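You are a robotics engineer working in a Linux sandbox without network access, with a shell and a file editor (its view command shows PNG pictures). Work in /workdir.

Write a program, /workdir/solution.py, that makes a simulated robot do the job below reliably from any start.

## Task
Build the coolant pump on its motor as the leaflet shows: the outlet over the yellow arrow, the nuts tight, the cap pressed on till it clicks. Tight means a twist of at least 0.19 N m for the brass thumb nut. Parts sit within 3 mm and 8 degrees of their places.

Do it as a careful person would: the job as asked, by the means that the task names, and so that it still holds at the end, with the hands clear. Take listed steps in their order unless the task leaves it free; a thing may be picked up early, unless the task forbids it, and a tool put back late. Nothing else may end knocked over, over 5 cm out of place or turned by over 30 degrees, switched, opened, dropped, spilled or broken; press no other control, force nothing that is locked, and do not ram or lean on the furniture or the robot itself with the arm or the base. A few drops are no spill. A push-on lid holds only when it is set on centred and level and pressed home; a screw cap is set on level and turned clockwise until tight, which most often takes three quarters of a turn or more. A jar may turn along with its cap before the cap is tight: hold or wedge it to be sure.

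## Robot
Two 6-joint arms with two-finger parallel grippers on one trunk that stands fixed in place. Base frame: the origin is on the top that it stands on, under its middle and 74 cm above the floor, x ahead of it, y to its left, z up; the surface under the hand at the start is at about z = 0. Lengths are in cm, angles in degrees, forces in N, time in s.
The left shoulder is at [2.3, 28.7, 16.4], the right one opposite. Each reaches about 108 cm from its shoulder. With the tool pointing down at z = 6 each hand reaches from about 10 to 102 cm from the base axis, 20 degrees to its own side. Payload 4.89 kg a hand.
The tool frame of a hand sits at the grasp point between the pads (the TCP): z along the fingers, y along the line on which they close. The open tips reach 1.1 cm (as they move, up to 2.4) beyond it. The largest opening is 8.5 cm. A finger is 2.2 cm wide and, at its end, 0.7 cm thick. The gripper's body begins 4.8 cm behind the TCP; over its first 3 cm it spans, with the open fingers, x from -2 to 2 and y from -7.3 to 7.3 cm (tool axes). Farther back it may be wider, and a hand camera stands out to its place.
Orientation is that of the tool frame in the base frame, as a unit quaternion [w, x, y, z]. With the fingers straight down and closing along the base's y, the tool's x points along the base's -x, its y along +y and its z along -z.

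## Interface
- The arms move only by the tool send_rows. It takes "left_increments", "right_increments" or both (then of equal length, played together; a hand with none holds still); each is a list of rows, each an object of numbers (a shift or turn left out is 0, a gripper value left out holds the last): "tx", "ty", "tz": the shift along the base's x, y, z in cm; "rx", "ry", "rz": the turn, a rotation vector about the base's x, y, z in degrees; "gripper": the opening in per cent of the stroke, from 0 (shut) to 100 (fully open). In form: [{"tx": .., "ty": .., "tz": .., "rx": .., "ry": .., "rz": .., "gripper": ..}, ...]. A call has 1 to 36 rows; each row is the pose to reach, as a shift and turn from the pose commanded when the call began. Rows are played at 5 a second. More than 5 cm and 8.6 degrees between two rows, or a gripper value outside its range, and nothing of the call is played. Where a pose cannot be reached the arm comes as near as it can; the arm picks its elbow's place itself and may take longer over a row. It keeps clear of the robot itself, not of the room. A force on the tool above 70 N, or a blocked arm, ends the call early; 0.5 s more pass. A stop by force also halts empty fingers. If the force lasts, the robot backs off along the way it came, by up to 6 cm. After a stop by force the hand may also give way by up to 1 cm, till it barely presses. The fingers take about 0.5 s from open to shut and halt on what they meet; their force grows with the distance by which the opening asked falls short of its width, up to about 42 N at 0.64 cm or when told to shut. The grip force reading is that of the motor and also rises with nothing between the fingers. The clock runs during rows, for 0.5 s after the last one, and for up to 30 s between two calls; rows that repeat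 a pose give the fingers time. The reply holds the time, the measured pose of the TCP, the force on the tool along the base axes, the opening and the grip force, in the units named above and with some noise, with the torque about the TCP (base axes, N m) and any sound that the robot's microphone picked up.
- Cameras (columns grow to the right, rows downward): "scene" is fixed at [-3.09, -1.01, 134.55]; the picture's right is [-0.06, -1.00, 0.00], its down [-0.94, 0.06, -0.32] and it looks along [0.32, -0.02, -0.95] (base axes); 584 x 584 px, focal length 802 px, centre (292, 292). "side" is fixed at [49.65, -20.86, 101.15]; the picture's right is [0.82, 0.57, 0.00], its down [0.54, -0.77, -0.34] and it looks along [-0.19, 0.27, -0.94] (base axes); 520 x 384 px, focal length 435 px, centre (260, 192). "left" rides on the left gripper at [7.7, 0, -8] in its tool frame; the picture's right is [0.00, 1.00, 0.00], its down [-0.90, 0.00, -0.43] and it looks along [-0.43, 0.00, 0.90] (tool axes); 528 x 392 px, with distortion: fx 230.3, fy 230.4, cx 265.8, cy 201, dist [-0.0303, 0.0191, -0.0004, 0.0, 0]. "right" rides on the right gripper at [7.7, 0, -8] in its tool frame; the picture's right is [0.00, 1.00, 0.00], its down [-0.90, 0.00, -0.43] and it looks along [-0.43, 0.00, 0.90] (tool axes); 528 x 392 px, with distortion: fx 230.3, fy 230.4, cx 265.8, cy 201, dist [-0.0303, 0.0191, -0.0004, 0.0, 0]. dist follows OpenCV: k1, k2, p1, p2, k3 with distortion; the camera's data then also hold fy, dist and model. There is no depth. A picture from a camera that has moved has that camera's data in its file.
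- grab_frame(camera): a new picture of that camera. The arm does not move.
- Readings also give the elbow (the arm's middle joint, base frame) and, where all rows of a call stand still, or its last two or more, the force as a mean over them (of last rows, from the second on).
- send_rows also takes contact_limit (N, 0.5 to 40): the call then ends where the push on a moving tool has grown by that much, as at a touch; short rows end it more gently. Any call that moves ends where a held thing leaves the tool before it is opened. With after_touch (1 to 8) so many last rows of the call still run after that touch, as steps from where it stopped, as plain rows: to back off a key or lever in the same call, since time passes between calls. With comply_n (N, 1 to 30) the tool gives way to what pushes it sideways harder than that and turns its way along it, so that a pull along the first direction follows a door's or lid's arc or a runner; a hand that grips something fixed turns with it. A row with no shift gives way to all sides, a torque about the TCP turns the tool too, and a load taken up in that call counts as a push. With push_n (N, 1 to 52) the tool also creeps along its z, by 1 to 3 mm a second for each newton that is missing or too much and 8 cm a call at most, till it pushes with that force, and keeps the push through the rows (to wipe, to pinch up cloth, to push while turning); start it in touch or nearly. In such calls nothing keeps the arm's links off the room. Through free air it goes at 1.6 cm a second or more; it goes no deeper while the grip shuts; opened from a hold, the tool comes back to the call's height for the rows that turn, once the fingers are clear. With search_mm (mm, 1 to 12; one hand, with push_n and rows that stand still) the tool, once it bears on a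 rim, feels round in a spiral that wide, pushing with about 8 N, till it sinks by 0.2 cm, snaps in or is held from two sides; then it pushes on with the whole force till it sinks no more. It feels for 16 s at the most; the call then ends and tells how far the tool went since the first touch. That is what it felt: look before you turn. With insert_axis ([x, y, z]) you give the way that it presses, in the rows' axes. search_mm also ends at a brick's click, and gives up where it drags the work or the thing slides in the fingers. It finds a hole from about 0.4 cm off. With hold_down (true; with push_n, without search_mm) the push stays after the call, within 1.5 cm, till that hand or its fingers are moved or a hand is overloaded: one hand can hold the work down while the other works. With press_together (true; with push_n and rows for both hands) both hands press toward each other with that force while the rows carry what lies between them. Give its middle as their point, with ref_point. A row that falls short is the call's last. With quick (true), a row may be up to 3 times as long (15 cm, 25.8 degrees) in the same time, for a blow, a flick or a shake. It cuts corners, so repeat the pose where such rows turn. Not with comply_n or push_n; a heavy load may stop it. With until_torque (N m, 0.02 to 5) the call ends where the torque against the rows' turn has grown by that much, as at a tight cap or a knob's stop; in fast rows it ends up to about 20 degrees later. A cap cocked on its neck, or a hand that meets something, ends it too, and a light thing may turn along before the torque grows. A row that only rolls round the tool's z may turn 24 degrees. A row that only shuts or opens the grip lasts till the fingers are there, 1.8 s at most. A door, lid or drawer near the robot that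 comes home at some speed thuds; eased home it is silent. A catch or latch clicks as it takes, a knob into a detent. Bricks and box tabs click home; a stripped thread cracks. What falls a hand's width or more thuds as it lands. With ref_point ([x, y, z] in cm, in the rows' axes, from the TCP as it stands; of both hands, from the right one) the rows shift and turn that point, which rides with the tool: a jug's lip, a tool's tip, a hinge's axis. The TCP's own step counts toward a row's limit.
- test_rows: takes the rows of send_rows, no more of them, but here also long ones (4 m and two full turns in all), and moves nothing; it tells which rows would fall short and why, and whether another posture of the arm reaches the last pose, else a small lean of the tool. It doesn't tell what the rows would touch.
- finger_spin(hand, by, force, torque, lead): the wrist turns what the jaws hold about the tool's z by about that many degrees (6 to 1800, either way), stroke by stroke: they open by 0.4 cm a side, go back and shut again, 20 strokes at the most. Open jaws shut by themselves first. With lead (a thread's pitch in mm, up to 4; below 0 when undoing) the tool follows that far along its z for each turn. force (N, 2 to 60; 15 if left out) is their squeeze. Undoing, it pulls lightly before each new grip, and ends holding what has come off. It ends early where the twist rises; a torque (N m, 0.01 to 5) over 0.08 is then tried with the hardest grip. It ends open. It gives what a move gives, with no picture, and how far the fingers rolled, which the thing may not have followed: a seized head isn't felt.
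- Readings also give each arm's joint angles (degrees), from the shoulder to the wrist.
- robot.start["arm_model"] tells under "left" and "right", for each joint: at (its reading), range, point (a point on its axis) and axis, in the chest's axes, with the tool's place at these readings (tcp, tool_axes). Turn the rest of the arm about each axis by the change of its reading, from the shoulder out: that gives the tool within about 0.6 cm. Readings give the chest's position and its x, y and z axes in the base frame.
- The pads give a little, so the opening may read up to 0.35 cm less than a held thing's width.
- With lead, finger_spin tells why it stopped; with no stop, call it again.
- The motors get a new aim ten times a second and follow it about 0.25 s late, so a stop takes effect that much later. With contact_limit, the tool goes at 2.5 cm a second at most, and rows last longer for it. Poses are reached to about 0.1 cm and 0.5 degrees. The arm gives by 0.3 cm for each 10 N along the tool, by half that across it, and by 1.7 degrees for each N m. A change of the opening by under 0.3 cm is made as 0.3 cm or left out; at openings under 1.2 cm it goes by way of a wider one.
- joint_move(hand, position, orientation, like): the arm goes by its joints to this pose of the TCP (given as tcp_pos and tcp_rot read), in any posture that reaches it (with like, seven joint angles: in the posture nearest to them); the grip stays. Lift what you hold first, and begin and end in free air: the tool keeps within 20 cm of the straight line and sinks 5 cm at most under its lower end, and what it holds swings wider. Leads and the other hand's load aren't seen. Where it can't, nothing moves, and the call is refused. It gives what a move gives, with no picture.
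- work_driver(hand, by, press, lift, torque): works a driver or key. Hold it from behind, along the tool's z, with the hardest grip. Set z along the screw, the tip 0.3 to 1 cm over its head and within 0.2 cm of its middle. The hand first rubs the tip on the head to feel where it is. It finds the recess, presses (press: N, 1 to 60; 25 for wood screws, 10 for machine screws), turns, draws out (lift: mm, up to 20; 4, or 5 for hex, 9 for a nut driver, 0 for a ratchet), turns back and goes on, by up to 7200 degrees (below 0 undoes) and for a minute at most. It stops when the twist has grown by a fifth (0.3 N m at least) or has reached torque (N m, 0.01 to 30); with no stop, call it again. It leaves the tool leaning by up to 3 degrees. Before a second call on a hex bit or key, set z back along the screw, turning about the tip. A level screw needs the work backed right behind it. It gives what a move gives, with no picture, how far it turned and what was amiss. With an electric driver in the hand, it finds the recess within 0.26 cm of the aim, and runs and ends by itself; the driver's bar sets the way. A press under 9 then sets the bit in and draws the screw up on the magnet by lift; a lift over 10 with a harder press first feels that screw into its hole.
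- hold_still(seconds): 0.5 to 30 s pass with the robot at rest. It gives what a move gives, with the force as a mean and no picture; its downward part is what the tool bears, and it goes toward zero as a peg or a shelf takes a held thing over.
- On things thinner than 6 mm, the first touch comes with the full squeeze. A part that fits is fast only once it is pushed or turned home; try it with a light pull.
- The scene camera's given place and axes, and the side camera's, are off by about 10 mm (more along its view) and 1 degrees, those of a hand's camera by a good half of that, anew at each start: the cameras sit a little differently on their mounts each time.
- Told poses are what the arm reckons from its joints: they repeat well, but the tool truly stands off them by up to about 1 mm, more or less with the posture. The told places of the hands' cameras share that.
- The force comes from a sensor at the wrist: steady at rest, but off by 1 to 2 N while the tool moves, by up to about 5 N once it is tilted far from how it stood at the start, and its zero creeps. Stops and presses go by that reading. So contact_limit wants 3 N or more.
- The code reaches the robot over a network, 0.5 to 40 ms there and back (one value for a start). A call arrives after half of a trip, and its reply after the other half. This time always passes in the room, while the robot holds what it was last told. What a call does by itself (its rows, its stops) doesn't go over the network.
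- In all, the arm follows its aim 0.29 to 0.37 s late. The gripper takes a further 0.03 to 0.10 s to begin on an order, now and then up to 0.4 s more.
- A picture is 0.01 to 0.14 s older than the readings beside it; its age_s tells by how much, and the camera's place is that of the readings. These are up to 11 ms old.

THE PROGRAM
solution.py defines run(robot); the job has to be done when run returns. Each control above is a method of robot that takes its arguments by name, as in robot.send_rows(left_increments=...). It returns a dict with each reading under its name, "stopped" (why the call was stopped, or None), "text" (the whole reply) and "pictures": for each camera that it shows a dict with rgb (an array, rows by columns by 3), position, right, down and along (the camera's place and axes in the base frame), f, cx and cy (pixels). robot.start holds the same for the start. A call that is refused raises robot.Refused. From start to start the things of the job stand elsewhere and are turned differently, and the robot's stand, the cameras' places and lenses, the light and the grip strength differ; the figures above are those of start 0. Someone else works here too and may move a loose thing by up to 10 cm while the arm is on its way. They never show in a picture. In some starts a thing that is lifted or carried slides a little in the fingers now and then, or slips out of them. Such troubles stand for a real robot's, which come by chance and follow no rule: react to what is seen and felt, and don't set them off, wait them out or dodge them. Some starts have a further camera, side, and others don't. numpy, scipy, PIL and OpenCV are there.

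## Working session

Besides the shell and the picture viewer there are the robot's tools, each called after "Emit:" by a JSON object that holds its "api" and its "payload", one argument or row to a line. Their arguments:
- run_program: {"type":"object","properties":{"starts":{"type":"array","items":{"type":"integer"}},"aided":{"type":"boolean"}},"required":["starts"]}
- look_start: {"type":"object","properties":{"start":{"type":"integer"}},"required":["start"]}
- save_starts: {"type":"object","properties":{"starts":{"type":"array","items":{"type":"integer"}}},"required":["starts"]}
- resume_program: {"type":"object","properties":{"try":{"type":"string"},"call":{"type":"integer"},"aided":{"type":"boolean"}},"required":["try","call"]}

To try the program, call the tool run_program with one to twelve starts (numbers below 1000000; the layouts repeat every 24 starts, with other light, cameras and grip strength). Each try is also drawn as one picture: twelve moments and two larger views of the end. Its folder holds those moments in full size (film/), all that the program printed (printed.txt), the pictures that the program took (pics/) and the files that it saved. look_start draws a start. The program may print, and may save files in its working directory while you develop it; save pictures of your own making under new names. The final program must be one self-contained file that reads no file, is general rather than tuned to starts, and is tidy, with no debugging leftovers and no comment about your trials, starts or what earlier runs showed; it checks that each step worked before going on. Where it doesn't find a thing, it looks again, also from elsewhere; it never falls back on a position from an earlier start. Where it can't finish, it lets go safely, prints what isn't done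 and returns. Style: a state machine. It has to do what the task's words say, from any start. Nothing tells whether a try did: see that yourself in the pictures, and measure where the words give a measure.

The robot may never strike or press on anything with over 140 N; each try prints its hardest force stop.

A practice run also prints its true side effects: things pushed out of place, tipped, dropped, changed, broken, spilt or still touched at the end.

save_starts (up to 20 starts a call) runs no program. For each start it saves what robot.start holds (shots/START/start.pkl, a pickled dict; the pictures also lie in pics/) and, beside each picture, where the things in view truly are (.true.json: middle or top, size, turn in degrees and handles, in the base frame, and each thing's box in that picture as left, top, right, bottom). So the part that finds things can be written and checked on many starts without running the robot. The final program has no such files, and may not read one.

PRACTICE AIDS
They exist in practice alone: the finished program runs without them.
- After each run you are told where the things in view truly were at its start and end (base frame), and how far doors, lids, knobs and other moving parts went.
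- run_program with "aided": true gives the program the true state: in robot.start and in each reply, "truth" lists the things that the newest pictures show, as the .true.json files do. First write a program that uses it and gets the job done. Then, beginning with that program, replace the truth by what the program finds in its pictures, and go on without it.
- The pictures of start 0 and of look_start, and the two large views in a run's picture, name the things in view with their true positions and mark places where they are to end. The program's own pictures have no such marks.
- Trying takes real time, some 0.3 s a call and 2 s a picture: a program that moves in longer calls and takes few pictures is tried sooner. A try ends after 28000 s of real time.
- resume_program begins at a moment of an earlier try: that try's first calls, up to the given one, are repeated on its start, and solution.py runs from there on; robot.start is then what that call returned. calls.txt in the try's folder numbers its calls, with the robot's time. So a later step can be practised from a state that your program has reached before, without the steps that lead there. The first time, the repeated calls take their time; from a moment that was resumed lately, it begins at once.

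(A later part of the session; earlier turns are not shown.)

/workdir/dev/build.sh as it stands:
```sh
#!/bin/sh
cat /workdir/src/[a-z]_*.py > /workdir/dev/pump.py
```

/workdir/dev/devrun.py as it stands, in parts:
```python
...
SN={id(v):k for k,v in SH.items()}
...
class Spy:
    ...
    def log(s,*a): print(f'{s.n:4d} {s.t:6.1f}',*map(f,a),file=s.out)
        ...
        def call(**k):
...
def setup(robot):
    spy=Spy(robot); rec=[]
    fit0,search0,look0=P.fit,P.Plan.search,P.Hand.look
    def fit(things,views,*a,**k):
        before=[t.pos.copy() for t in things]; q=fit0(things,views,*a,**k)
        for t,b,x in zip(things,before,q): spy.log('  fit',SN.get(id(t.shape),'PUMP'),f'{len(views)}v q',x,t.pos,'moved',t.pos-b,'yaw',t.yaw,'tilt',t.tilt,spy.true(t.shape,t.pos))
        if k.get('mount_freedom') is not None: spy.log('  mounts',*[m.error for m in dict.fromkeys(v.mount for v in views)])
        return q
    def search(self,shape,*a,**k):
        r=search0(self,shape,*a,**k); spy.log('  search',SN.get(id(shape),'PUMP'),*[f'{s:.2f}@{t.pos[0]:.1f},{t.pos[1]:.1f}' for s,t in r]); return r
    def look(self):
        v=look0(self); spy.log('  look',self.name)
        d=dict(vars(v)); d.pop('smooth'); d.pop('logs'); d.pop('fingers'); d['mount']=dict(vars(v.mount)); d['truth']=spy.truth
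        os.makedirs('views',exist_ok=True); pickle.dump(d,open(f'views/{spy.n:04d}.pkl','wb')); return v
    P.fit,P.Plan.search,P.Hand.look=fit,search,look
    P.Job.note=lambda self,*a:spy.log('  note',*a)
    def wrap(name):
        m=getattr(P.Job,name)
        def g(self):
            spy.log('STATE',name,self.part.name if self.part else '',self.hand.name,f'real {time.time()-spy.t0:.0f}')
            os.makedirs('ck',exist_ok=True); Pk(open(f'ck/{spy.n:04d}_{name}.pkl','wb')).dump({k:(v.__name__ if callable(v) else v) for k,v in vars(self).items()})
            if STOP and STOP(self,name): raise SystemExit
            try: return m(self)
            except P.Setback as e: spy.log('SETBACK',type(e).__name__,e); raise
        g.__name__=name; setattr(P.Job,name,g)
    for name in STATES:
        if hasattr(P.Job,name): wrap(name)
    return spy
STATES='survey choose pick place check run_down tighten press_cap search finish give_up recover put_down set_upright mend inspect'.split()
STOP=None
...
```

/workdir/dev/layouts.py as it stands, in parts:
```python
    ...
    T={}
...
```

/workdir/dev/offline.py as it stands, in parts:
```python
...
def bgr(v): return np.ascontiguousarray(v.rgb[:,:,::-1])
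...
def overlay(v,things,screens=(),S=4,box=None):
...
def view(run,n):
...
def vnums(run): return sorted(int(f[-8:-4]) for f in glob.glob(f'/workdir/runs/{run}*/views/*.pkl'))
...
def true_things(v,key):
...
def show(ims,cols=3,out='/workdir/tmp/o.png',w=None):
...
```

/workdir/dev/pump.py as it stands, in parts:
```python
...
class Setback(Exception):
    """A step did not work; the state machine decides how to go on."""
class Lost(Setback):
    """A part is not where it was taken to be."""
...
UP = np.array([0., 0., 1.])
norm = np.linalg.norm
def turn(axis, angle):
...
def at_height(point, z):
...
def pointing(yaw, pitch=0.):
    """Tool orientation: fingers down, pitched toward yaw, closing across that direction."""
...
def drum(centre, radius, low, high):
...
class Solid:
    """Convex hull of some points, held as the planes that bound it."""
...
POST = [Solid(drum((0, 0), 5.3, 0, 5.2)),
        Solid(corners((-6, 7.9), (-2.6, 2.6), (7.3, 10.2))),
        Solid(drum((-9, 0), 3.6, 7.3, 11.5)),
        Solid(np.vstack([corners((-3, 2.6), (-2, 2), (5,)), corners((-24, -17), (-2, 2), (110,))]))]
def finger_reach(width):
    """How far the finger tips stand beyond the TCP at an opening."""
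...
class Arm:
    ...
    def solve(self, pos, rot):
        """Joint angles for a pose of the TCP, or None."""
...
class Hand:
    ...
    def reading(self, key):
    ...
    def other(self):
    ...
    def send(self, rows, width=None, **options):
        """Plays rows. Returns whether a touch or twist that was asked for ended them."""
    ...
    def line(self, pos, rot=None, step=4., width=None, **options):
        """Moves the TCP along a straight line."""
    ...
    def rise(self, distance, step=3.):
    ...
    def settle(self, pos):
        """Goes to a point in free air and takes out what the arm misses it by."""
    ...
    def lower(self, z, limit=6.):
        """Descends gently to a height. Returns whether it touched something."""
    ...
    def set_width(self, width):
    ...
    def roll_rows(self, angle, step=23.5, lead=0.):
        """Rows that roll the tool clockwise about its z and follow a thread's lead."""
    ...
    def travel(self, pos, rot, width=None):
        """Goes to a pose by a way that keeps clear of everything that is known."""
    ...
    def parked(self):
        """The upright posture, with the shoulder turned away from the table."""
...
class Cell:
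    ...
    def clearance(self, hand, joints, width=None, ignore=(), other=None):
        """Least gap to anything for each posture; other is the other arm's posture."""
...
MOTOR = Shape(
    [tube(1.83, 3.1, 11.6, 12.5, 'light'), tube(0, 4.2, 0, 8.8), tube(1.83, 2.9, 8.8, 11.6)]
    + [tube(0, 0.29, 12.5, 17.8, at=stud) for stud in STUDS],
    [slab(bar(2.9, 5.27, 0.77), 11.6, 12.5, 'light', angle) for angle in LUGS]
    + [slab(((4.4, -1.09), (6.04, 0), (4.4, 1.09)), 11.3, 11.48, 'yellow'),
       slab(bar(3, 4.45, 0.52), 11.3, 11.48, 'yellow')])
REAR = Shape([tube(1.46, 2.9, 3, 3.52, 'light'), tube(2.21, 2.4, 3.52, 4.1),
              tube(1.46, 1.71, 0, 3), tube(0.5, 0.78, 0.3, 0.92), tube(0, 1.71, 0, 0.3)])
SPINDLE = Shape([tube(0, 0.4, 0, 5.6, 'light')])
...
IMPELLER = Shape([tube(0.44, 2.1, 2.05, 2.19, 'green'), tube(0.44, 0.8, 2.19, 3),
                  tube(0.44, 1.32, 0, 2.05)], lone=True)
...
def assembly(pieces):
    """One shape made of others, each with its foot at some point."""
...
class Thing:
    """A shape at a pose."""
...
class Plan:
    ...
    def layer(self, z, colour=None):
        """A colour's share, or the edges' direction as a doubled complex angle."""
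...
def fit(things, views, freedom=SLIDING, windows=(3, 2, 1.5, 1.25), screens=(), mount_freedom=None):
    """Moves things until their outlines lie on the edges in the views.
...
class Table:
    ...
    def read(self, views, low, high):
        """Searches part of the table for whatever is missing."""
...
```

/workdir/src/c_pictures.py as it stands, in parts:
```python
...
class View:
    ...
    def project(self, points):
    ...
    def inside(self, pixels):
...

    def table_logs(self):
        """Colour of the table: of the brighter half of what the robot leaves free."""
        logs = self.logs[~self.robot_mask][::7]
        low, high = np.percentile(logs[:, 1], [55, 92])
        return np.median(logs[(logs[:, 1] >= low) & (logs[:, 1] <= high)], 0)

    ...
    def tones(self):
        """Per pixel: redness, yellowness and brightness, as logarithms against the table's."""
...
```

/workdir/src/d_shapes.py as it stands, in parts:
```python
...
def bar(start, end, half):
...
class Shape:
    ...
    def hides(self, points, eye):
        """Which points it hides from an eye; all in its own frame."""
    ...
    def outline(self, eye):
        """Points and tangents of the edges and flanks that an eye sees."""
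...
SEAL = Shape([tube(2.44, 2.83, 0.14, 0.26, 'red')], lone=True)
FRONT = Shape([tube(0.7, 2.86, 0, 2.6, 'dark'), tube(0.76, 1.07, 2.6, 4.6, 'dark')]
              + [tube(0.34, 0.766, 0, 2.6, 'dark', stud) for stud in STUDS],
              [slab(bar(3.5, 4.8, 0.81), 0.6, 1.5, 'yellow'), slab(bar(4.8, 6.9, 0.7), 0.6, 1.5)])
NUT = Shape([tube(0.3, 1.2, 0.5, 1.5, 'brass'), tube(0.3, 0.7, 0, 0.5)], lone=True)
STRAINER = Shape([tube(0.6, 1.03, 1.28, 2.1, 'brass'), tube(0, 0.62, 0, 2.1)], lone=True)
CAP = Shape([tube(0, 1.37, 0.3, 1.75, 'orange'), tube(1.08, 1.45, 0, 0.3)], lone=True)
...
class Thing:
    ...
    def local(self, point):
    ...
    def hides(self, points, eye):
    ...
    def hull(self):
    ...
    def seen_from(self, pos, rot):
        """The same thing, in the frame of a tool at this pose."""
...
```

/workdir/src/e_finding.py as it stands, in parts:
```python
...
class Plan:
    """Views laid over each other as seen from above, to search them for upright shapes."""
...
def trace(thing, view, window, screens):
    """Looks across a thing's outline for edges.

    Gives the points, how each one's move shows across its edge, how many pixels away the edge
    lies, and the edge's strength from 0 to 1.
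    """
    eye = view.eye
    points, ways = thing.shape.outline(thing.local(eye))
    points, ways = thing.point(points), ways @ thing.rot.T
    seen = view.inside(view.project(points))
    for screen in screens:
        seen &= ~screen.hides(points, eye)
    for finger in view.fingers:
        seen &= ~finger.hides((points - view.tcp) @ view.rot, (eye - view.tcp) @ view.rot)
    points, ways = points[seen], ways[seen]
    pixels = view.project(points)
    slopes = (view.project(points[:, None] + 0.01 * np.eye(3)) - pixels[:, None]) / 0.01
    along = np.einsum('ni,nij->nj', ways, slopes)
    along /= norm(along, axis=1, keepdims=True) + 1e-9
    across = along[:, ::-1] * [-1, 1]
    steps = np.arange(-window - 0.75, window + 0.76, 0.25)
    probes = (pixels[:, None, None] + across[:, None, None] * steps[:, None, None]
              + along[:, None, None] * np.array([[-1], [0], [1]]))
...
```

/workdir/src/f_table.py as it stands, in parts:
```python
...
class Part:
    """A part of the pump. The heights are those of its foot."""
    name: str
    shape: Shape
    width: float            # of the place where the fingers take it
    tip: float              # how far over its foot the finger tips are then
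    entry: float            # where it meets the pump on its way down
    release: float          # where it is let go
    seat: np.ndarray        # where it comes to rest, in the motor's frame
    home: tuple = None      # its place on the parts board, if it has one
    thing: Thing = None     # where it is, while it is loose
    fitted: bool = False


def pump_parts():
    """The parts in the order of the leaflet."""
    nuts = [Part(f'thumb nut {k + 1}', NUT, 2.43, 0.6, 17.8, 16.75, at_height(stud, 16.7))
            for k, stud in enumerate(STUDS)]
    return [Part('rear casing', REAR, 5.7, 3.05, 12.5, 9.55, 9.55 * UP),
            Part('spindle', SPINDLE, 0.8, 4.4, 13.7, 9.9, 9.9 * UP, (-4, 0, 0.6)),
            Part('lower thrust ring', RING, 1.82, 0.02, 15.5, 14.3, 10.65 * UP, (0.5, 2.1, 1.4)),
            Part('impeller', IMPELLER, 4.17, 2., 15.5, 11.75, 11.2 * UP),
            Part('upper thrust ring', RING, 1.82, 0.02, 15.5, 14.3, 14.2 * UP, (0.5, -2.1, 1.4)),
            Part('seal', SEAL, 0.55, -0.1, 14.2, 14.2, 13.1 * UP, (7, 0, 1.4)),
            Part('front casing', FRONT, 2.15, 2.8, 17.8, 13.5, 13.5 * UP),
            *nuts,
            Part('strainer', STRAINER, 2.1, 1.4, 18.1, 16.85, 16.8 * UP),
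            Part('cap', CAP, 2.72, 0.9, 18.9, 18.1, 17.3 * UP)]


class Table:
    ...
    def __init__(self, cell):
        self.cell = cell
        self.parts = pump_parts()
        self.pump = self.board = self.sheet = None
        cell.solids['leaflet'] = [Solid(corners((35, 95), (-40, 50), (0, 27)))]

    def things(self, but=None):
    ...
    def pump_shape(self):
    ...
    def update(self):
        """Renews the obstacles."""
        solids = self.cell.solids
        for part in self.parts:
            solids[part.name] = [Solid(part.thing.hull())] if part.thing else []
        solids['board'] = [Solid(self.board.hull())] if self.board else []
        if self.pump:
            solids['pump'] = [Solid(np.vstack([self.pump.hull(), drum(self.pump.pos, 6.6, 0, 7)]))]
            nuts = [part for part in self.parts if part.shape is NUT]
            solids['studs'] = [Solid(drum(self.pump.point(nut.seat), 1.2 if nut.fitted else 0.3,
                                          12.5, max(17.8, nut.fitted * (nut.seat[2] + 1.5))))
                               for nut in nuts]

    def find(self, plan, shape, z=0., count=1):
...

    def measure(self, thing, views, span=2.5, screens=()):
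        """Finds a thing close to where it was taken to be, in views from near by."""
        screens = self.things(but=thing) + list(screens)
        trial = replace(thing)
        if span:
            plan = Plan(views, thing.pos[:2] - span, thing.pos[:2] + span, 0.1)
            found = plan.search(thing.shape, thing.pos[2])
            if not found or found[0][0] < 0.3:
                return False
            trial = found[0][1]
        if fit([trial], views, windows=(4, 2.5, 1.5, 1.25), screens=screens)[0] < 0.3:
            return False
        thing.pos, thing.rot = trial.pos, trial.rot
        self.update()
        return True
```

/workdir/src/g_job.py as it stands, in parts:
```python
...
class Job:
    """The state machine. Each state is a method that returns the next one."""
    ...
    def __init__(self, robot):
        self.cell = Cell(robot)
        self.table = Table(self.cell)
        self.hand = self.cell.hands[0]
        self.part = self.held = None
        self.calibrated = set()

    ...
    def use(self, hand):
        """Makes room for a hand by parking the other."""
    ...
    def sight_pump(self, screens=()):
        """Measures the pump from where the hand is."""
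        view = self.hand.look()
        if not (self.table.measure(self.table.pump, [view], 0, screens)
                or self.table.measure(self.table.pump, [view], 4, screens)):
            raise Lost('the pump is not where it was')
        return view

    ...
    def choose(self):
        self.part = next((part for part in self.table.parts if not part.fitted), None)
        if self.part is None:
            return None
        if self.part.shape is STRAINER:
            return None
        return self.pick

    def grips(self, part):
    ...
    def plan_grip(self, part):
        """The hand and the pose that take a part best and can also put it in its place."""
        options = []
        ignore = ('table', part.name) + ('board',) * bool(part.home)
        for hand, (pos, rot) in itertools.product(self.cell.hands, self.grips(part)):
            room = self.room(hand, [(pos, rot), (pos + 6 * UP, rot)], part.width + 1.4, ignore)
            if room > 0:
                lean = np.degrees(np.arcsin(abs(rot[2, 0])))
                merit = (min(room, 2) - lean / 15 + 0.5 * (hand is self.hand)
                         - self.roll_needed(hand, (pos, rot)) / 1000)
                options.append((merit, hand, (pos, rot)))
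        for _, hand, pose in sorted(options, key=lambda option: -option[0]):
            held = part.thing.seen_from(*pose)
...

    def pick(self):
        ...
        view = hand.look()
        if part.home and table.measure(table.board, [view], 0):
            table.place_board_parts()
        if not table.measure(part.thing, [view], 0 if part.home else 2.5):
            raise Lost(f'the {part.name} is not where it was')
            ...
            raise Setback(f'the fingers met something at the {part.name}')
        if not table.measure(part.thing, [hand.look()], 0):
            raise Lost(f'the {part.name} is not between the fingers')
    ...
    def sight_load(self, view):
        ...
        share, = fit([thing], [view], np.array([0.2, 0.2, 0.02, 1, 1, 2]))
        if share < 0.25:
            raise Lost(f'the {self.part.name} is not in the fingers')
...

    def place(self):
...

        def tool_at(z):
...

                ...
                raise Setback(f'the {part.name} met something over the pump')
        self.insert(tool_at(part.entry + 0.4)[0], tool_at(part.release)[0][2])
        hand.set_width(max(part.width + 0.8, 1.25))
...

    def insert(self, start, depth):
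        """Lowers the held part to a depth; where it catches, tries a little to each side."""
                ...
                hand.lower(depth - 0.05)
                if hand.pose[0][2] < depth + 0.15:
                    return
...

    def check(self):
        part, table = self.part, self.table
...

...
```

View /workdir/tmp/o.png

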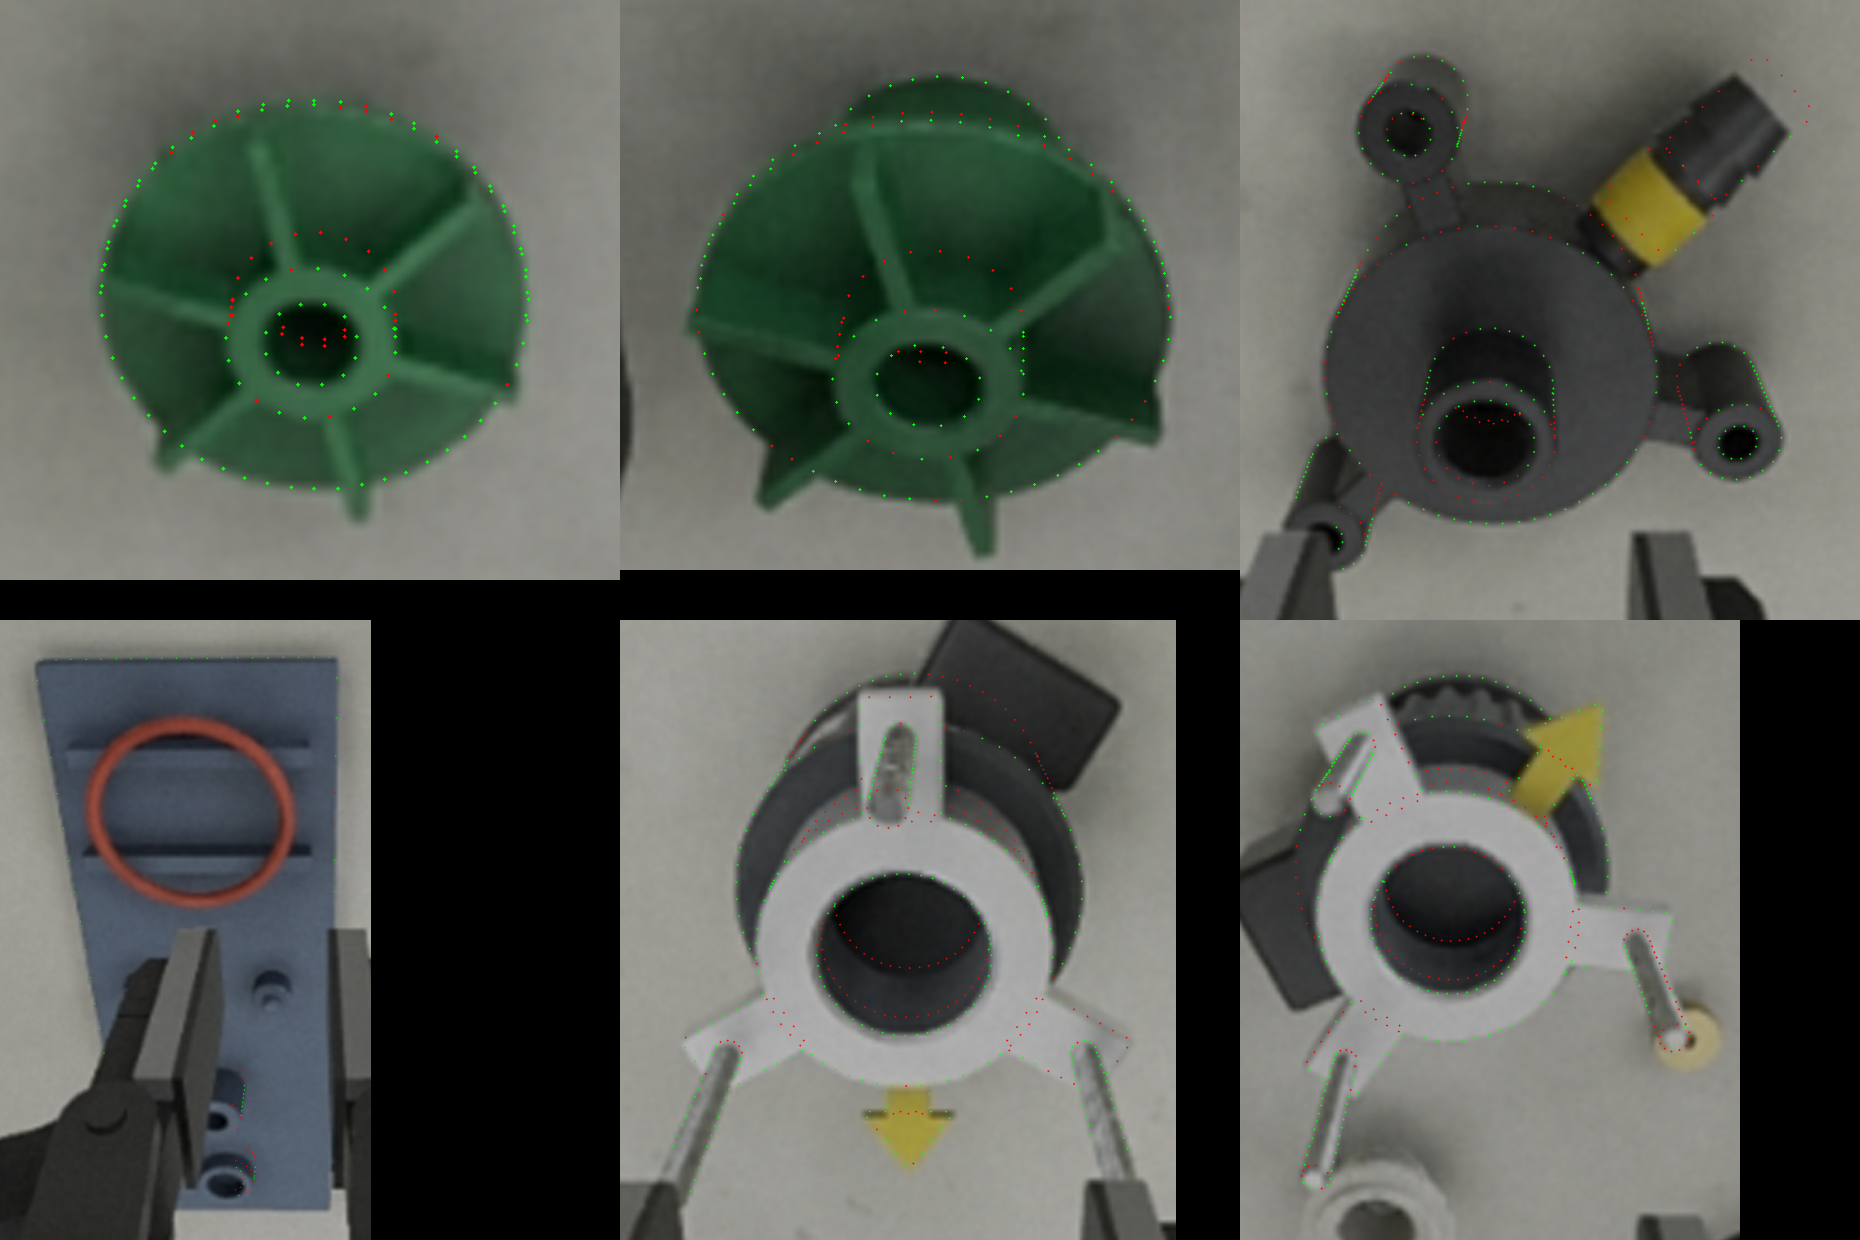

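```bash
cd /workdir; cat > tmp/a.py <<'EOF'
exec(open('/workdir/dev/offline.py').read())
ims=[]
for run,n in(('024_start0',159),('024_start18',195)):
    v=view(run,n); M=true_things(v,'MOTOR')[0]; M.shape=assembly([(MOTOR,0*UP),(REAR,9.55*UP),(SPINDLE,9.9*UP)]); T=Thing(IMPELLER,M.pos+11.2*UP)
    fit([M],[v],screens=[T]); T=Thing(IMPELLER,M.pos+11.2*UP); ims.append(overlay(v,[T],[M],S=9))
    for w in((3,),(2,),(1.5,),(1.25,)):
        q=fit([T],[v],np.array([.05,.05,.5,5,5,3]),windows=w,screens=[M]); print(q,T.pos-M.pos,T.tilt)
    ims.append(overlay(v,[T],[M],S=9))
    for z in np.arange(10.8,12.3,.2):
        T=Thing(IMPELLER,M.pos+z*UP); print(round(z,1),np.round(fit([T],[v],np.array([.03,.03,.05,1,1,1]),windows=(1.25,1.25),screens=[M]),2),end=' ')
    print()
show(ims,4,w=470)
EOF
python3 tmp/a.py
```

```text
[np.float64(0.578413317280431)] [-0.014 -0.001 11.872] 4.730589013707008
[np.float64(0.5726907583383414)] [-0.031 -0.004 11.934] 5.009583028959922
[np.float64(0.5585344037936844)] [-0.046 -0.007 11.956] 4.876560957679959
[np.float64(0.5664467265587727)] [-0.062 -0.014 11.983] 4.687114752114326
10.8 [0.21] 11.0 [0.48] 11.2 [0.52] 11.4 [0.47] 11.6 [0.38] 11.8 [0.32] 12.0 [0.27] 12.2 [0.22] 
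[np.float64(0.6735952806103137)] [-0.021  0.01  11.899] 4.512536052208129
[np.float64(0.7203591759525129)] [-0.045  0.022 11.959] 4.538481563971106
[np.float64(0.7280958944292211)] [-0.064  0.035 11.991] 4.237934428688567
[np.float64(0.7136615354623368)] [-0.081  0.048 12.012] 3.8910991298669946
10.8 [0.4] 11.0 [0.51] 11.2 [0.56] 11.4 [0.52] 11.6 [0.31] 11.8 [0.35] 12.0 [0.32] 12.2 [0.26] 
```

View /workdir/tmp/o.png

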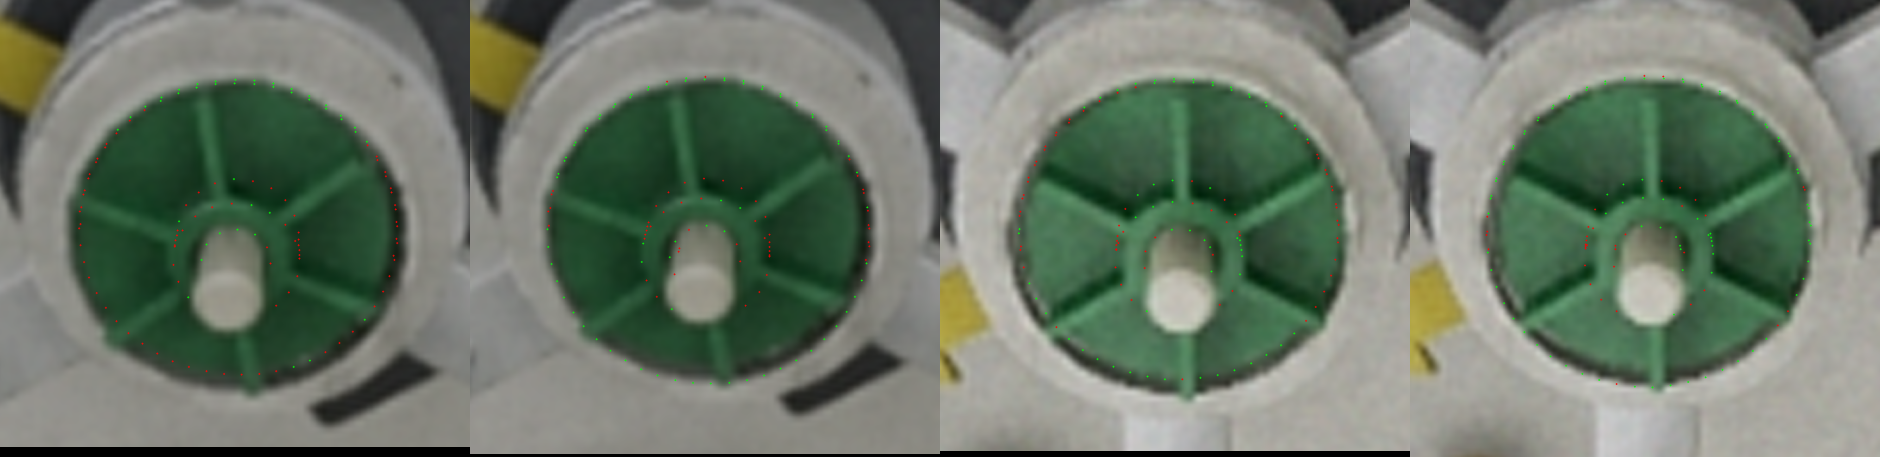

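```bash
cd /workdir; python3 - <<'EOF'
def sub(p,a,b,c=1):
    s=open(p).read(); assert s.count(a)>=1,(p,a); open(p,'w').write(s.replace(a,b) if c==0 else s.replace(a,b,c))
sub('src/d_shapes.py','bar(4.8, 6.9, 0.7)','bar(4.8, 6.3, 0.7)')
sub('src/c_pictures.py','''    def table_logs(self):''','''    def sees(self, points, screens):
        """Which points are in the picture and hidden neither by the robot nor by a screen."""
        eye = self.eye
        seen = self.inside(self.project(points))
        for screen in [*screens, *POST]:
            seen &= ~screen.hides(points, eye)
        for finger in self.fingers:
            seen &= ~finger.hides((points - self.tcp) @ self.rot, (eye - self.tcp) @ self.rot)
        rays, (centres, radii) = (points - eye)[:, None], self.arms
        share = np.clip((rays * (centres - eye)).sum(-1) / (rays ** 2).sum(-1), 0, 1)
        return seen & (norm(eye + share[..., None] * rays - centres, axis=-1) > radii).all(1)

    def table_logs(self):''')
sub('src/e_finding.py','''    eye = view.eye
    points, ways = thing.shape.outline(thing.local(eye))
    points, ways = thing.point(points), ways @ thing.rot.T
    seen = view.inside(view.project(points))
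    for screen in screens:
        seen &= ~screen.hides(points, eye)
    for finger in view.fingers:
        seen &= ~finger.hides((points - view.tcp) @ view.rot, (eye - view.tcp) @ view.rot)
''','''    points, ways = thing.shape.outline(thing.local(view.eye))
    points, ways = thing.point(points), ways @ thing.rot.T
    seen = view.sees(points, screens)
''')
open('src/e_finding.py','a').write('''

def colour_match(thing, view, screens=()):
    """How well the picture has the thing's colours where its top would be, from 0 to 1."""
    points, colours = zip(*(swatch[:2] for swatch in thing.shape.swatches if swatch[2] > 0))
    points, colours = thing.point(np.array(points)), np.array(colours)
    seen = view.sees(points, [thing, *screens])
    pixels = view.project(points).round().astype(int)
    shares = [view.share(colour)[tuple(pixels[seen & (colours == colour)].T[::-1])]
              for colour in set(colours)]
    return np.concatenate(shares).sum() / max(seen.sum(), 2)
''')
p='src/f_table.py'
sub(p,'''            nuts = [part for part in self.parts if part.shape is NUT]
            solids['studs'] = [Solid(drum(self.pump.point(nut.seat), 1.2 if nut.fitted else 0.3,
                                          12.5, max(17.8, nut.fitted * (nut.seat[2] + 1.5))))
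                               for nut in nuts]
''','''            for nut in self.nuts:
                solids['stud of ' + nut.name] = [Solid(drum(
                    self.pump.point(nut.seat), 1.2 if nut.fitted else 0.3, 12.5, 17.9))]
''')
sub(p,'''        self.pump = self.board = self.sheet = None
''','''        self.nuts = [part for part in self.parts if part.shape is NUT]
        self.pump = self.board = self.sheet = None
''')
s=open(p).read(); s=s[:s.index('    def measure(')]+'''    def measure(self, thing, view, span=0., screens=()):
        """Finds a thing where it was taken to be, or within a span of that, in a close view."""
        screens = self.things(but=thing) + list(screens)
        trials = [replace(thing)]
        if span:
            plan = Plan([view], thing.pos[:2] - span, thing.pos[:2] + span, 0.15)
            trials += [found for _, found in plan.search(thing.shape, thing.pos[2])]
        shares = [fit([trial], [view], windows=(4, 2.5, 1.5, 1.25), screens=screens)[0]
                  * (colour_match(trial, view, screens) > 0.3) for trial in trials]
        if max(shares) < 0.28:
            return False
        best = trials[np.argmax(shares)]
        thing.pos, thing.rot = best.pos, best.rot
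        self.update()
        return True
'''
s=s.replace("    fitted: bool = False\n","    fitted: bool = False\n    fast: bool = False      # tightened or clicked home\n")
open(p,'w').write(s)

p='src/g_job.py'
sub(p,'''        if not (self.table.measure(self.table.pump, [view], 0, screens)
                or self.table.measure(self.table.pump, [view], 4, screens)):''','''        if not any(self.table.measure(self.table.pump, view, span, screens) for span in (0, 4)):''')
sub(p,'''        if self.part is None:
            return None
        if self.part.shape is STRAINER:
            return None
        return self.pick
''','''        if self.part is None:
            return self.finish if self.table.parts[-1].fast else self.press_cap
        if self.part.shape is STRAINER and not all(nut.fast for nut in self.table.nuts):
            return self.run_down
        return self.pick
''')
sub(p,'''                merit = (min(room, 2) - lean / 15 + 0.5 * (hand is self.hand)
''','''                eyes = [pos + rot @ hand.mount.place + rise * UP for rise in (0, 6)]
                hidden = np.mean([np.any([solid.hides(part.thing.hull(), eye) for solid in screens], 0)
                                  for eye in eyes])
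                merit = (min(room, 2) - lean / 15 - 4 * hidden + 0.5 * (hand is self.hand)
''')
sub(p,'''        ignore = ('table', part.name) + ('board',) * bool(part.home)
''','''        ignore = ('table', part.name) + ('board',) * bool(part.home)
        screens = POST + self.cell.solids['pump']
''')
sub(p,"table.measure(table.board, [view], 0)","table.measure(table.board, view)")
sub(p,"table.measure(part.thing, [view], 0 if part.home else 2.5)","table.measure(part.thing, view, 0 if part.home else 2.5)")
sub(p,"table.measure(part.thing, [hand.look()], 0)","table.measure(part.thing, hand.look())")
sub(p,"        if share < 0.25:","        if share < 0.22 or colour_match(thing, view) < 0.3:")
sub(p,"self.insert(tool_at(part.entry + 0.4)[0], tool_at(part.release)[0][2])","self.insert(tool_at(part.entry + 0.4)[0], tool_at(part.release)[0][2],\n                    1.3 if part.shape is CAP else 0.15)")
sub(p,"def insert(self, start, depth):","def insert(self, start, depth, slack):")
sub(p,"depth + 0.15:","depth + slack:")
sub('src/f_table.py',"18.9, 18.1, 17.3 * UP","18.9, 17.3, 17.3 * UP")
s=open(p).read(); s=s[:s.index('    def check(self):')]+'''    def inspect(self, part, freedom):
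        """Measures a part on the pump. Returns it in the motor's frame, if it is seen there."""
        pump = self.table.pump
        view = self.sight_pump([Thing(part.shape, pump.point(part.seat), pump.rot)])
        thing = Thing(part.shape, pump.point(part.seat), pump.rot)
        share, = fit([thing], [view], freedom, screens=[pump])
        if share < 0.22 or colour_match(thing, view, [pump]) < 0.3:
            raise Lost(f'the {part.name} is not on the pump')
        return thing.seen_from(pump.pos, pump.rot)

    def centre_seal(self, attempt):
        """Strokes a seal that hangs on the casing's rim into its place, with both fingers."""
        hand, pump = self.hand, self.table.pump
        yaws = pump.yaw + np.arange(0, 360, 60)
        start = pump.pos + (13.2 + finger_reach(5.7)) * UP
        poses = [(start, pointing(yaw)) for yaw in yaws[attempt % 3::3]]
        pos, rot = max(poses, key=lambda pose: self.room(hand, [pose], 7, ('pump',)))
        hand.travel(at_height(pos, self.HOVER + 3), rot, 7)
        self.sight_pump()
        hand.settle(at_height(pump.pos, 17.5))
        if not hand.lower(pos[2]):
            hand.set_width(5.65)
            hand.set_width(7)
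        hand.line(at_height(hand.aim[0], self.HOVER + 3), step=2)

    def check(self):
        part, table = self.part, self.table
        if part.shape is SEAL:
            for attempt in itertools.count():
                seal = self.inspect(part, np.array([0.3, 0.3, 0.1, 5, 5, 0]))
                self.note('seal', seal.pos, seal.tilt)
                if seal.tilt < 2.5 and norm(seal.pos[:2]) < 0.12:
                    break
                if attempt == 6:
                    raise Setback('the seal does not lie flat')
                self.centre_seal(attempt)
        else:
            self.note('seat', self.inspect(part, np.array([0.04, 0.04, 0.1, 0.5, 0.5, 2])).pos - part.seat)
        part.fitted = True
        table.pump.shape = table.pump_shape()
        table.update()
        return self.choose

    # ------------------------------------------------------------ nuts

    def nut_grip(self, nut):
        return self.table.pump.point(at_height(nut.seat, 16.75 + finger_reach(nut.width)))

    def roll_room(self, hand, nut, other):
        """Angles of the last joint over a nut, the postures there, and their clearance."""
        found = [hand.arm.solve(self.nut_grip(nut), pointing(yaw)) for yaw in (0, 180)]
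        joints = next((posture for posture in found if posture is not None), None)
        if joints is None:
            return np.zeros((23, 6)), np.full(23, -np.inf)
        postures = np.array([np.r_[joints[:5], hand.side * roll] for roll in range(165, -166, -15)])
        return postures, self.cell.clearance(hand, postures, 3.3, ('pump', 'stud of ' + nut.name),
                                             other)

    def reach_nut(self, nut, posture):
        """Sets the open fingers round a nut on its stud."""
        hand = self.hand
        rot = hand.arm.pose(posture)[1]
        hand.travel(self.nut_grip(nut) + 4 * UP, rot, 3.3)
        self.sight_pump()
        hand.settle(self.nut_grip(nut) + 2 * UP)
        if hand.lower(self.nut_grip(nut)[2]):
            raise Setback(f'the fingers met something at {nut.name}')

    def run_down(self):
        """Screws the nuts down in turn until each begins to bear."""
        for limit, nut in itertools.product((5.2 * 360, 3 * 360), self.table.nuts):
            options = []
            for hand in self.cell.hands:
                postures, room = self.roll_room(hand, nut, hand.other.parked())
                spans, _ = ndimage.label(room > 0.4)
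                if spans.any():
                    span = postures[spans == np.bincount(spans)[1:].argmax() + 1]
                    options.append((len(span) + 4 * (hand is self.hand), hand, span))
            if not options:
                raise Setback(f'no hand can turn {nut.name}')
            _, hand, span = max(options, key=lambda option: option[0])
            self.use(hand)
            self.reach_nut(nut, span[0])
            stroke = 15. * (len(span) - 1)
            for turned in np.arange(0, limit, stroke):
                if turned:
                    hand.send([{}] + hand.roll_rows(-stroke, lead=0.1), 3.3)
                bears = hand.send([{}] + hand.roll_rows(stroke, lead=0.1), 0, until_torque=0.09)
                if abs(hand.width - nut.width) > 0.2:
                    raise Setback(f'{nut.name} is not between the fingers')
                if bears:
                    break
            hand.set_width(3.3)
            hand.rise(4)
            nut.seat[2] = 16.15
            self.table.pump.shape = self.table.pump_shape()
        return self.tighten

    def holds(self, nut, spare):
        """Ways to hold the pump, by its inlet or a nut still loose, while a nut is tightened."""
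        pump = self.table.pump
        anchors = [(pump.pos, 'inlet')] + [(pump.point(other.seat), other.name) for other in spare]
        for holder, (point, name), yaw, pitch, flip in itertools.product(
                self.cell.hands, anchors, range(0, 360, 20), (55, 42), (0, 180)):
            rot = pointing(yaw, pitch) @ turn('z', flip)
            pos = at_height(point, 17.45) - 2 * rot[:, 2]
            room = self.room(holder, [(pos, rot), (pos - 5 * rot[:, 2], rot)], 3.6,
                             ('pump', 'stud of ' + name))
            if room > 0:
                gap, posture = self.working_room(holder, (pos, rot), nut)
                yield min(2 * room, gap, 1.5) - 0.2 * (name != 'inlet') - flip / 1000, holder, (pos, rot), name

    def working_room(self, holder, pose, nut):
        """The clearest posture for a short stroke on a nut beside the holding hand."""
        postures, room = self.roll_room(holder.other, nut, holder.arm.solve(*pose))
        room = np.lib.stride_tricks.sliding_window_view(room, 4).min(-1)
        return room.max(), postures[room.argmax()]

    def take_hold(self, holder, pose):
        pump, (pos, rot) = self.table.pump, pose
        grip = pump.local(pos)
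        self.use(holder)
        holder.travel(pos - 5 * rot[:, 2], rot, 3.6)
        self.sight_pump()
        holder.settle(pump.point(grip) - 3 * rot[:, 2])
        if holder.line(pump.point(grip), step=0.4, contact_limit=5):
            raise Setback('the holding hand met something')
        holder.set_width(0)
        if not 1.9 < holder.width < 2.7:
            raise Setback('the pump is not held')
        self.holder, self.hand = holder, holder.other

    def let_go_of_pump(self):
        holder, self.holder = self.holder, None
        if holder:
            holder.set_width(3.6)
            holder.line(holder.aim[0] - 5 * holder.aim[1][:, 2], step=2)
            self.use(holder)

    def twist(self):
        """The clockwise torque that the hand exerts, as a mean at rest."""
        self.cell.call('hold_still', seconds=0.5)
        return self.hand.reading('ft_torque')[2]

    def tighten(self):
        """Tightens the nuts while the other hand holds the pump, the hardest to reach first."""
        loose = [nut for nut in self.table.nuts if not nut.fast]
        loose.sort(key=lambda nut: max((hold[0] for hold in self.holds(nut, [])), default=-9))
        anchor = None
        for k, nut in enumerate(loose):
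            if not self.holder or anchor == nut.name or self.working_room(
                    self.holder, self.holder.aim, nut)[0] < 1:
                self.let_go_of_pump()
                merit, holder, pose, anchor = max(self.holds(nut, loose[k + 1:]),
                                                  key=lambda hold: hold[0], default=(-9,) * 4)
                self.note('hold', nut.name, merit, anchor)
                if merit < -0.8:
                    raise Setback(f'the pump cannot be held for {nut.name}')
                self.take_hold(holder, pose)
            self.reach_nut(nut, self.working_room(self.holder, self.holder.aim, nut)[1])
            self.turn_tight(nut)
        self.let_go_of_pump()
        return self.choose

    def turn_tight(self, nut):
        hand = self.hand
        for _ in range(12):
            zero, turned, twist = self.twist(), 0., 0.
            hand.set_width(0)
            if abs(hand.width - nut.width) > 0.2:
                raise Setback(f'{nut.name} is not between the fingers')
            while turned < 45 and twist < 0.27:
                step = min(np.clip(60 * (0.29 - twist), 3, 15), 45 - turned)
                hand.send(hand.roll_rows(step))
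                turned, twist = turned + step, self.twist() - zero
                self.note('twist', turned, twist)
            hand.set_width(3.3)
            if twist >= 0.27:
                nut.fast = True
                return hand.rise(4)
            hand.send(hand.roll_rows(-turned))
        raise Setback(f'{nut.name} does not get tight')

    # ------------------------------------------------------------ cap and end

    def press_cap(self):
        hand, pump, cap = self.hand, self.table.pump, self.table.parts[-1]
        hand.set_width(0)
        self.sight_pump()
        hand.settle(at_height(pump.pos, 22.8))
        hand.lower(21)
        for force in (15, 25, 35, 45, 52):
            hand.send([{}] * 5, push_n=force)
            self.note(self.cell.reply['text'], list(self.cell.reply))
            if 'click' in self.cell.reply['text']:
                break
        hand.rise(5)
        hand.set_width(5)
        self.sight_pump()
        cap.fast = True
        return self.choose

    def finish(self):
        self.hand.rise(10)

    def note(self, *things):
        pass


def run(robot):
    Job(robot).run()
'''
s=s.replace("self.part = self.held = None","self.part = self.held = self.holder = None")
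open(p,'w').write(s)
p='dev/devrun.py'
sub(p,"    P.fit,P.Plan.search","    cm0=P.colour_match\n    def cm(t,*a,**k):\n        r=cm0(t,*a,**k); spy.log('  colour',SN.get(id(t.shape),'PUMP'),r); return r\n    P.colour_match=cm\n    P.fit,P.Plan.search")
sub(p," mend inspect'"," mend'")
EOF
sh dev/build.sh; python3 -c "
import sys; sys.path.insert(0,'dev'); import devrun"
cat > tmp/a.py <<'EOF'
exec(open('/workdir/dev/offline.py').read())
for run in('024_start0','024_start1'):
    v=view(run,vnums(run)[-1]); T=true_things(v,'FRONT')[0]
    for st in(.1,.15,.25):
        t=time.time(); print(st,[(round(s,2),th.pos-T.pos,th.yaw-T.yaw) for s,th in Plan([v],T.pos[:2]-2.5,T.pos[:2]+2.5,st).search(FRONT)],time.time()-t)
    print(colour_match(T,v), v.table_logs(), v.mount.tint)
    px=v.project(T.point(np.array([[2,0,2.6],[-2,0,2.6],[4.1,0,1.5]]))).astype(int); print(v.tones[px[:,1],px[:,0]])
EOF
python3 tmp/a.py
```

```text
0.1 [(np.float32(0.27), array([0.2, 0.2, 0. ]), np.float64(-2.0))] 0.5938980579376221
0.15 [(np.float32(0.29), array([0.05, 0.35, 0.  ]), np.float64(-2.0))] 0.5716662406921387
0.25 [(np.float32(0.27), array([0.  , 0.25, 0.  ]), np.float64(-5.000000000000028))] 0.5591435432434082
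0.9182200027724444 [5.089 5.081 5.04 ] [ 0.008  0.    -0.037]
[[-0.006 -0.048 -0.928]
 [-0.008 -0.039 -0.965]
 [ 0.098  1.071 -0.206]]
0.1 [(np.float32(0.28), array([0., 0., 0.]), np.float64(-224.0))] 0.5978264808654785
0.15 [(np.float32(0.28), array([0.05, 0.05, 0.  ]), np.float64(-37.999999999999986))] 0.5748300552368164
0.25 [(np.float32(0.27), array([0., 0., 0.]), np.float64(-2.0))] 0.5673484802246094
1.0 [5.34 5.31 5.24] [ 0.03   0.    -0.068]
[[-0.016 -0.025 -0.727]
 [-0.004 -0.026 -0.969]
 [ 0.07   0.884 -0.078]]
```

```bash
cd /workdir; cat > tmp/a.py <<'EOF'
exec(open('/workdir/dev/offline.py').read())
ims=[]
for run in('024_start0','024_start1'):
    v=view(run,vnums(run)[-1]); T=true_things(v,'FRONT')[0]
    im=bgr(v); im[v.robot_mask,2]=255; ims.append(im)
    p=Plan([v],T.pos[:2]-7,T.pos[:2]+7,.1); L=p.layer(2.6); ims.append(cv2.cvtColor(np.uint8(np.abs(L)*255),cv2.COLOR_GRAY2BGR)[140:-140,140:-140]); ims.append(cv2.cvtColor(np.uint8(p.layer(2.6,'dark')*255),cv2.COLOR_GRAY2BGR)[140:-140,140:-140])
show(ims,3,w=400)
EOF
python3 tmp/a.py
```

```text
(no output)
```

View /workdir/tmp/o.png

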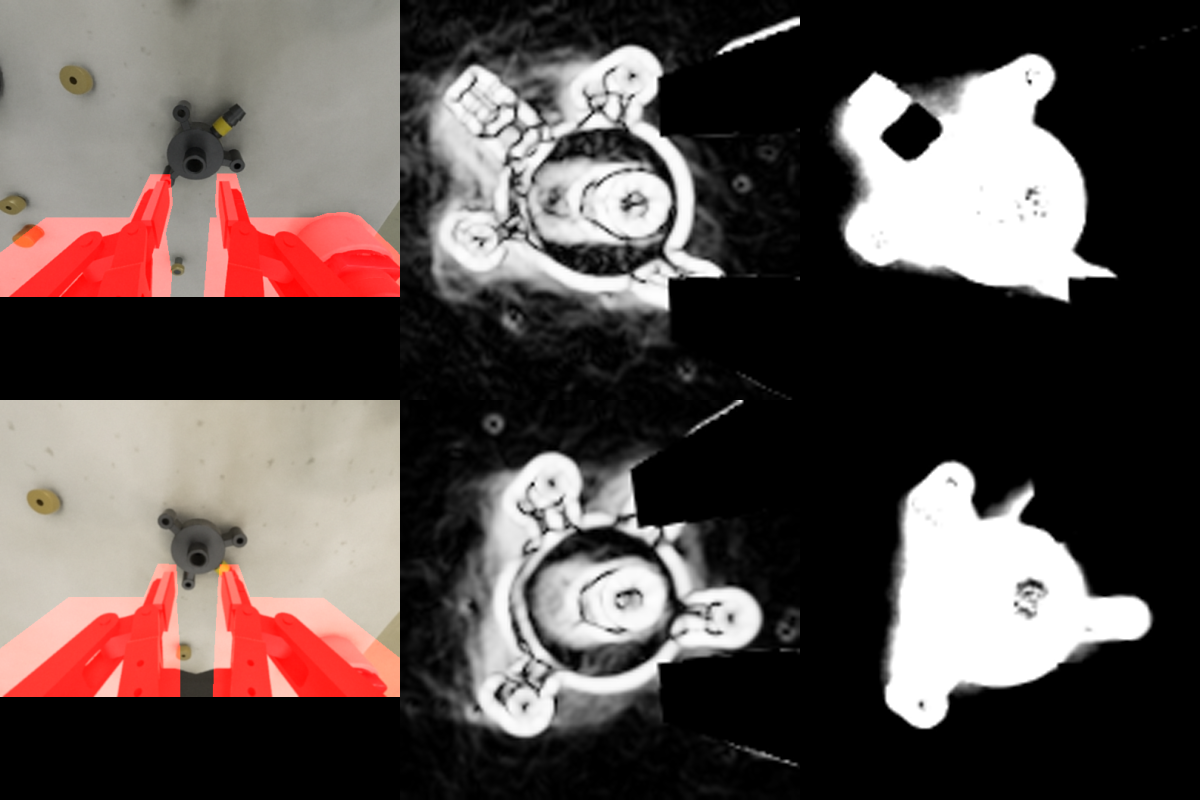

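```bash
cd /workdir; cat > dev/ed.py <<'EOF'
def sub(p,a,b,c=1):
    p='/workdir/'+p; s=open(p).read(); assert s.count(a)>=1,(p,a); open(p,'w').write(s.replace(a,b) if c==0 else s.replace(a,b,c))
def cut(p,a,b,new):
    """Replaces the text from a up to (not including) b."""
    p='/workdir/'+p; s=open(p).read(); i=s.index(a); j=s.index(b,i+1) if b else len(s); open(p,'w').write(s[:i]+new+s[j:])
EOF
python3 - <<'EOF'
exec(open('/workdir/dev/ed.py').read())
sub('src/f_table.py','''            plan = Plan([view], thing.pos[:2] - span, thing.pos[:2] + span, 0.15)''','''            span += thing.shape.radius
            plan = Plan([view], thing.pos[:2] - span, thing.pos[:2] + span, 0.15)''')
EOF
sh dev/build.sh
```

```text
(no output)
```

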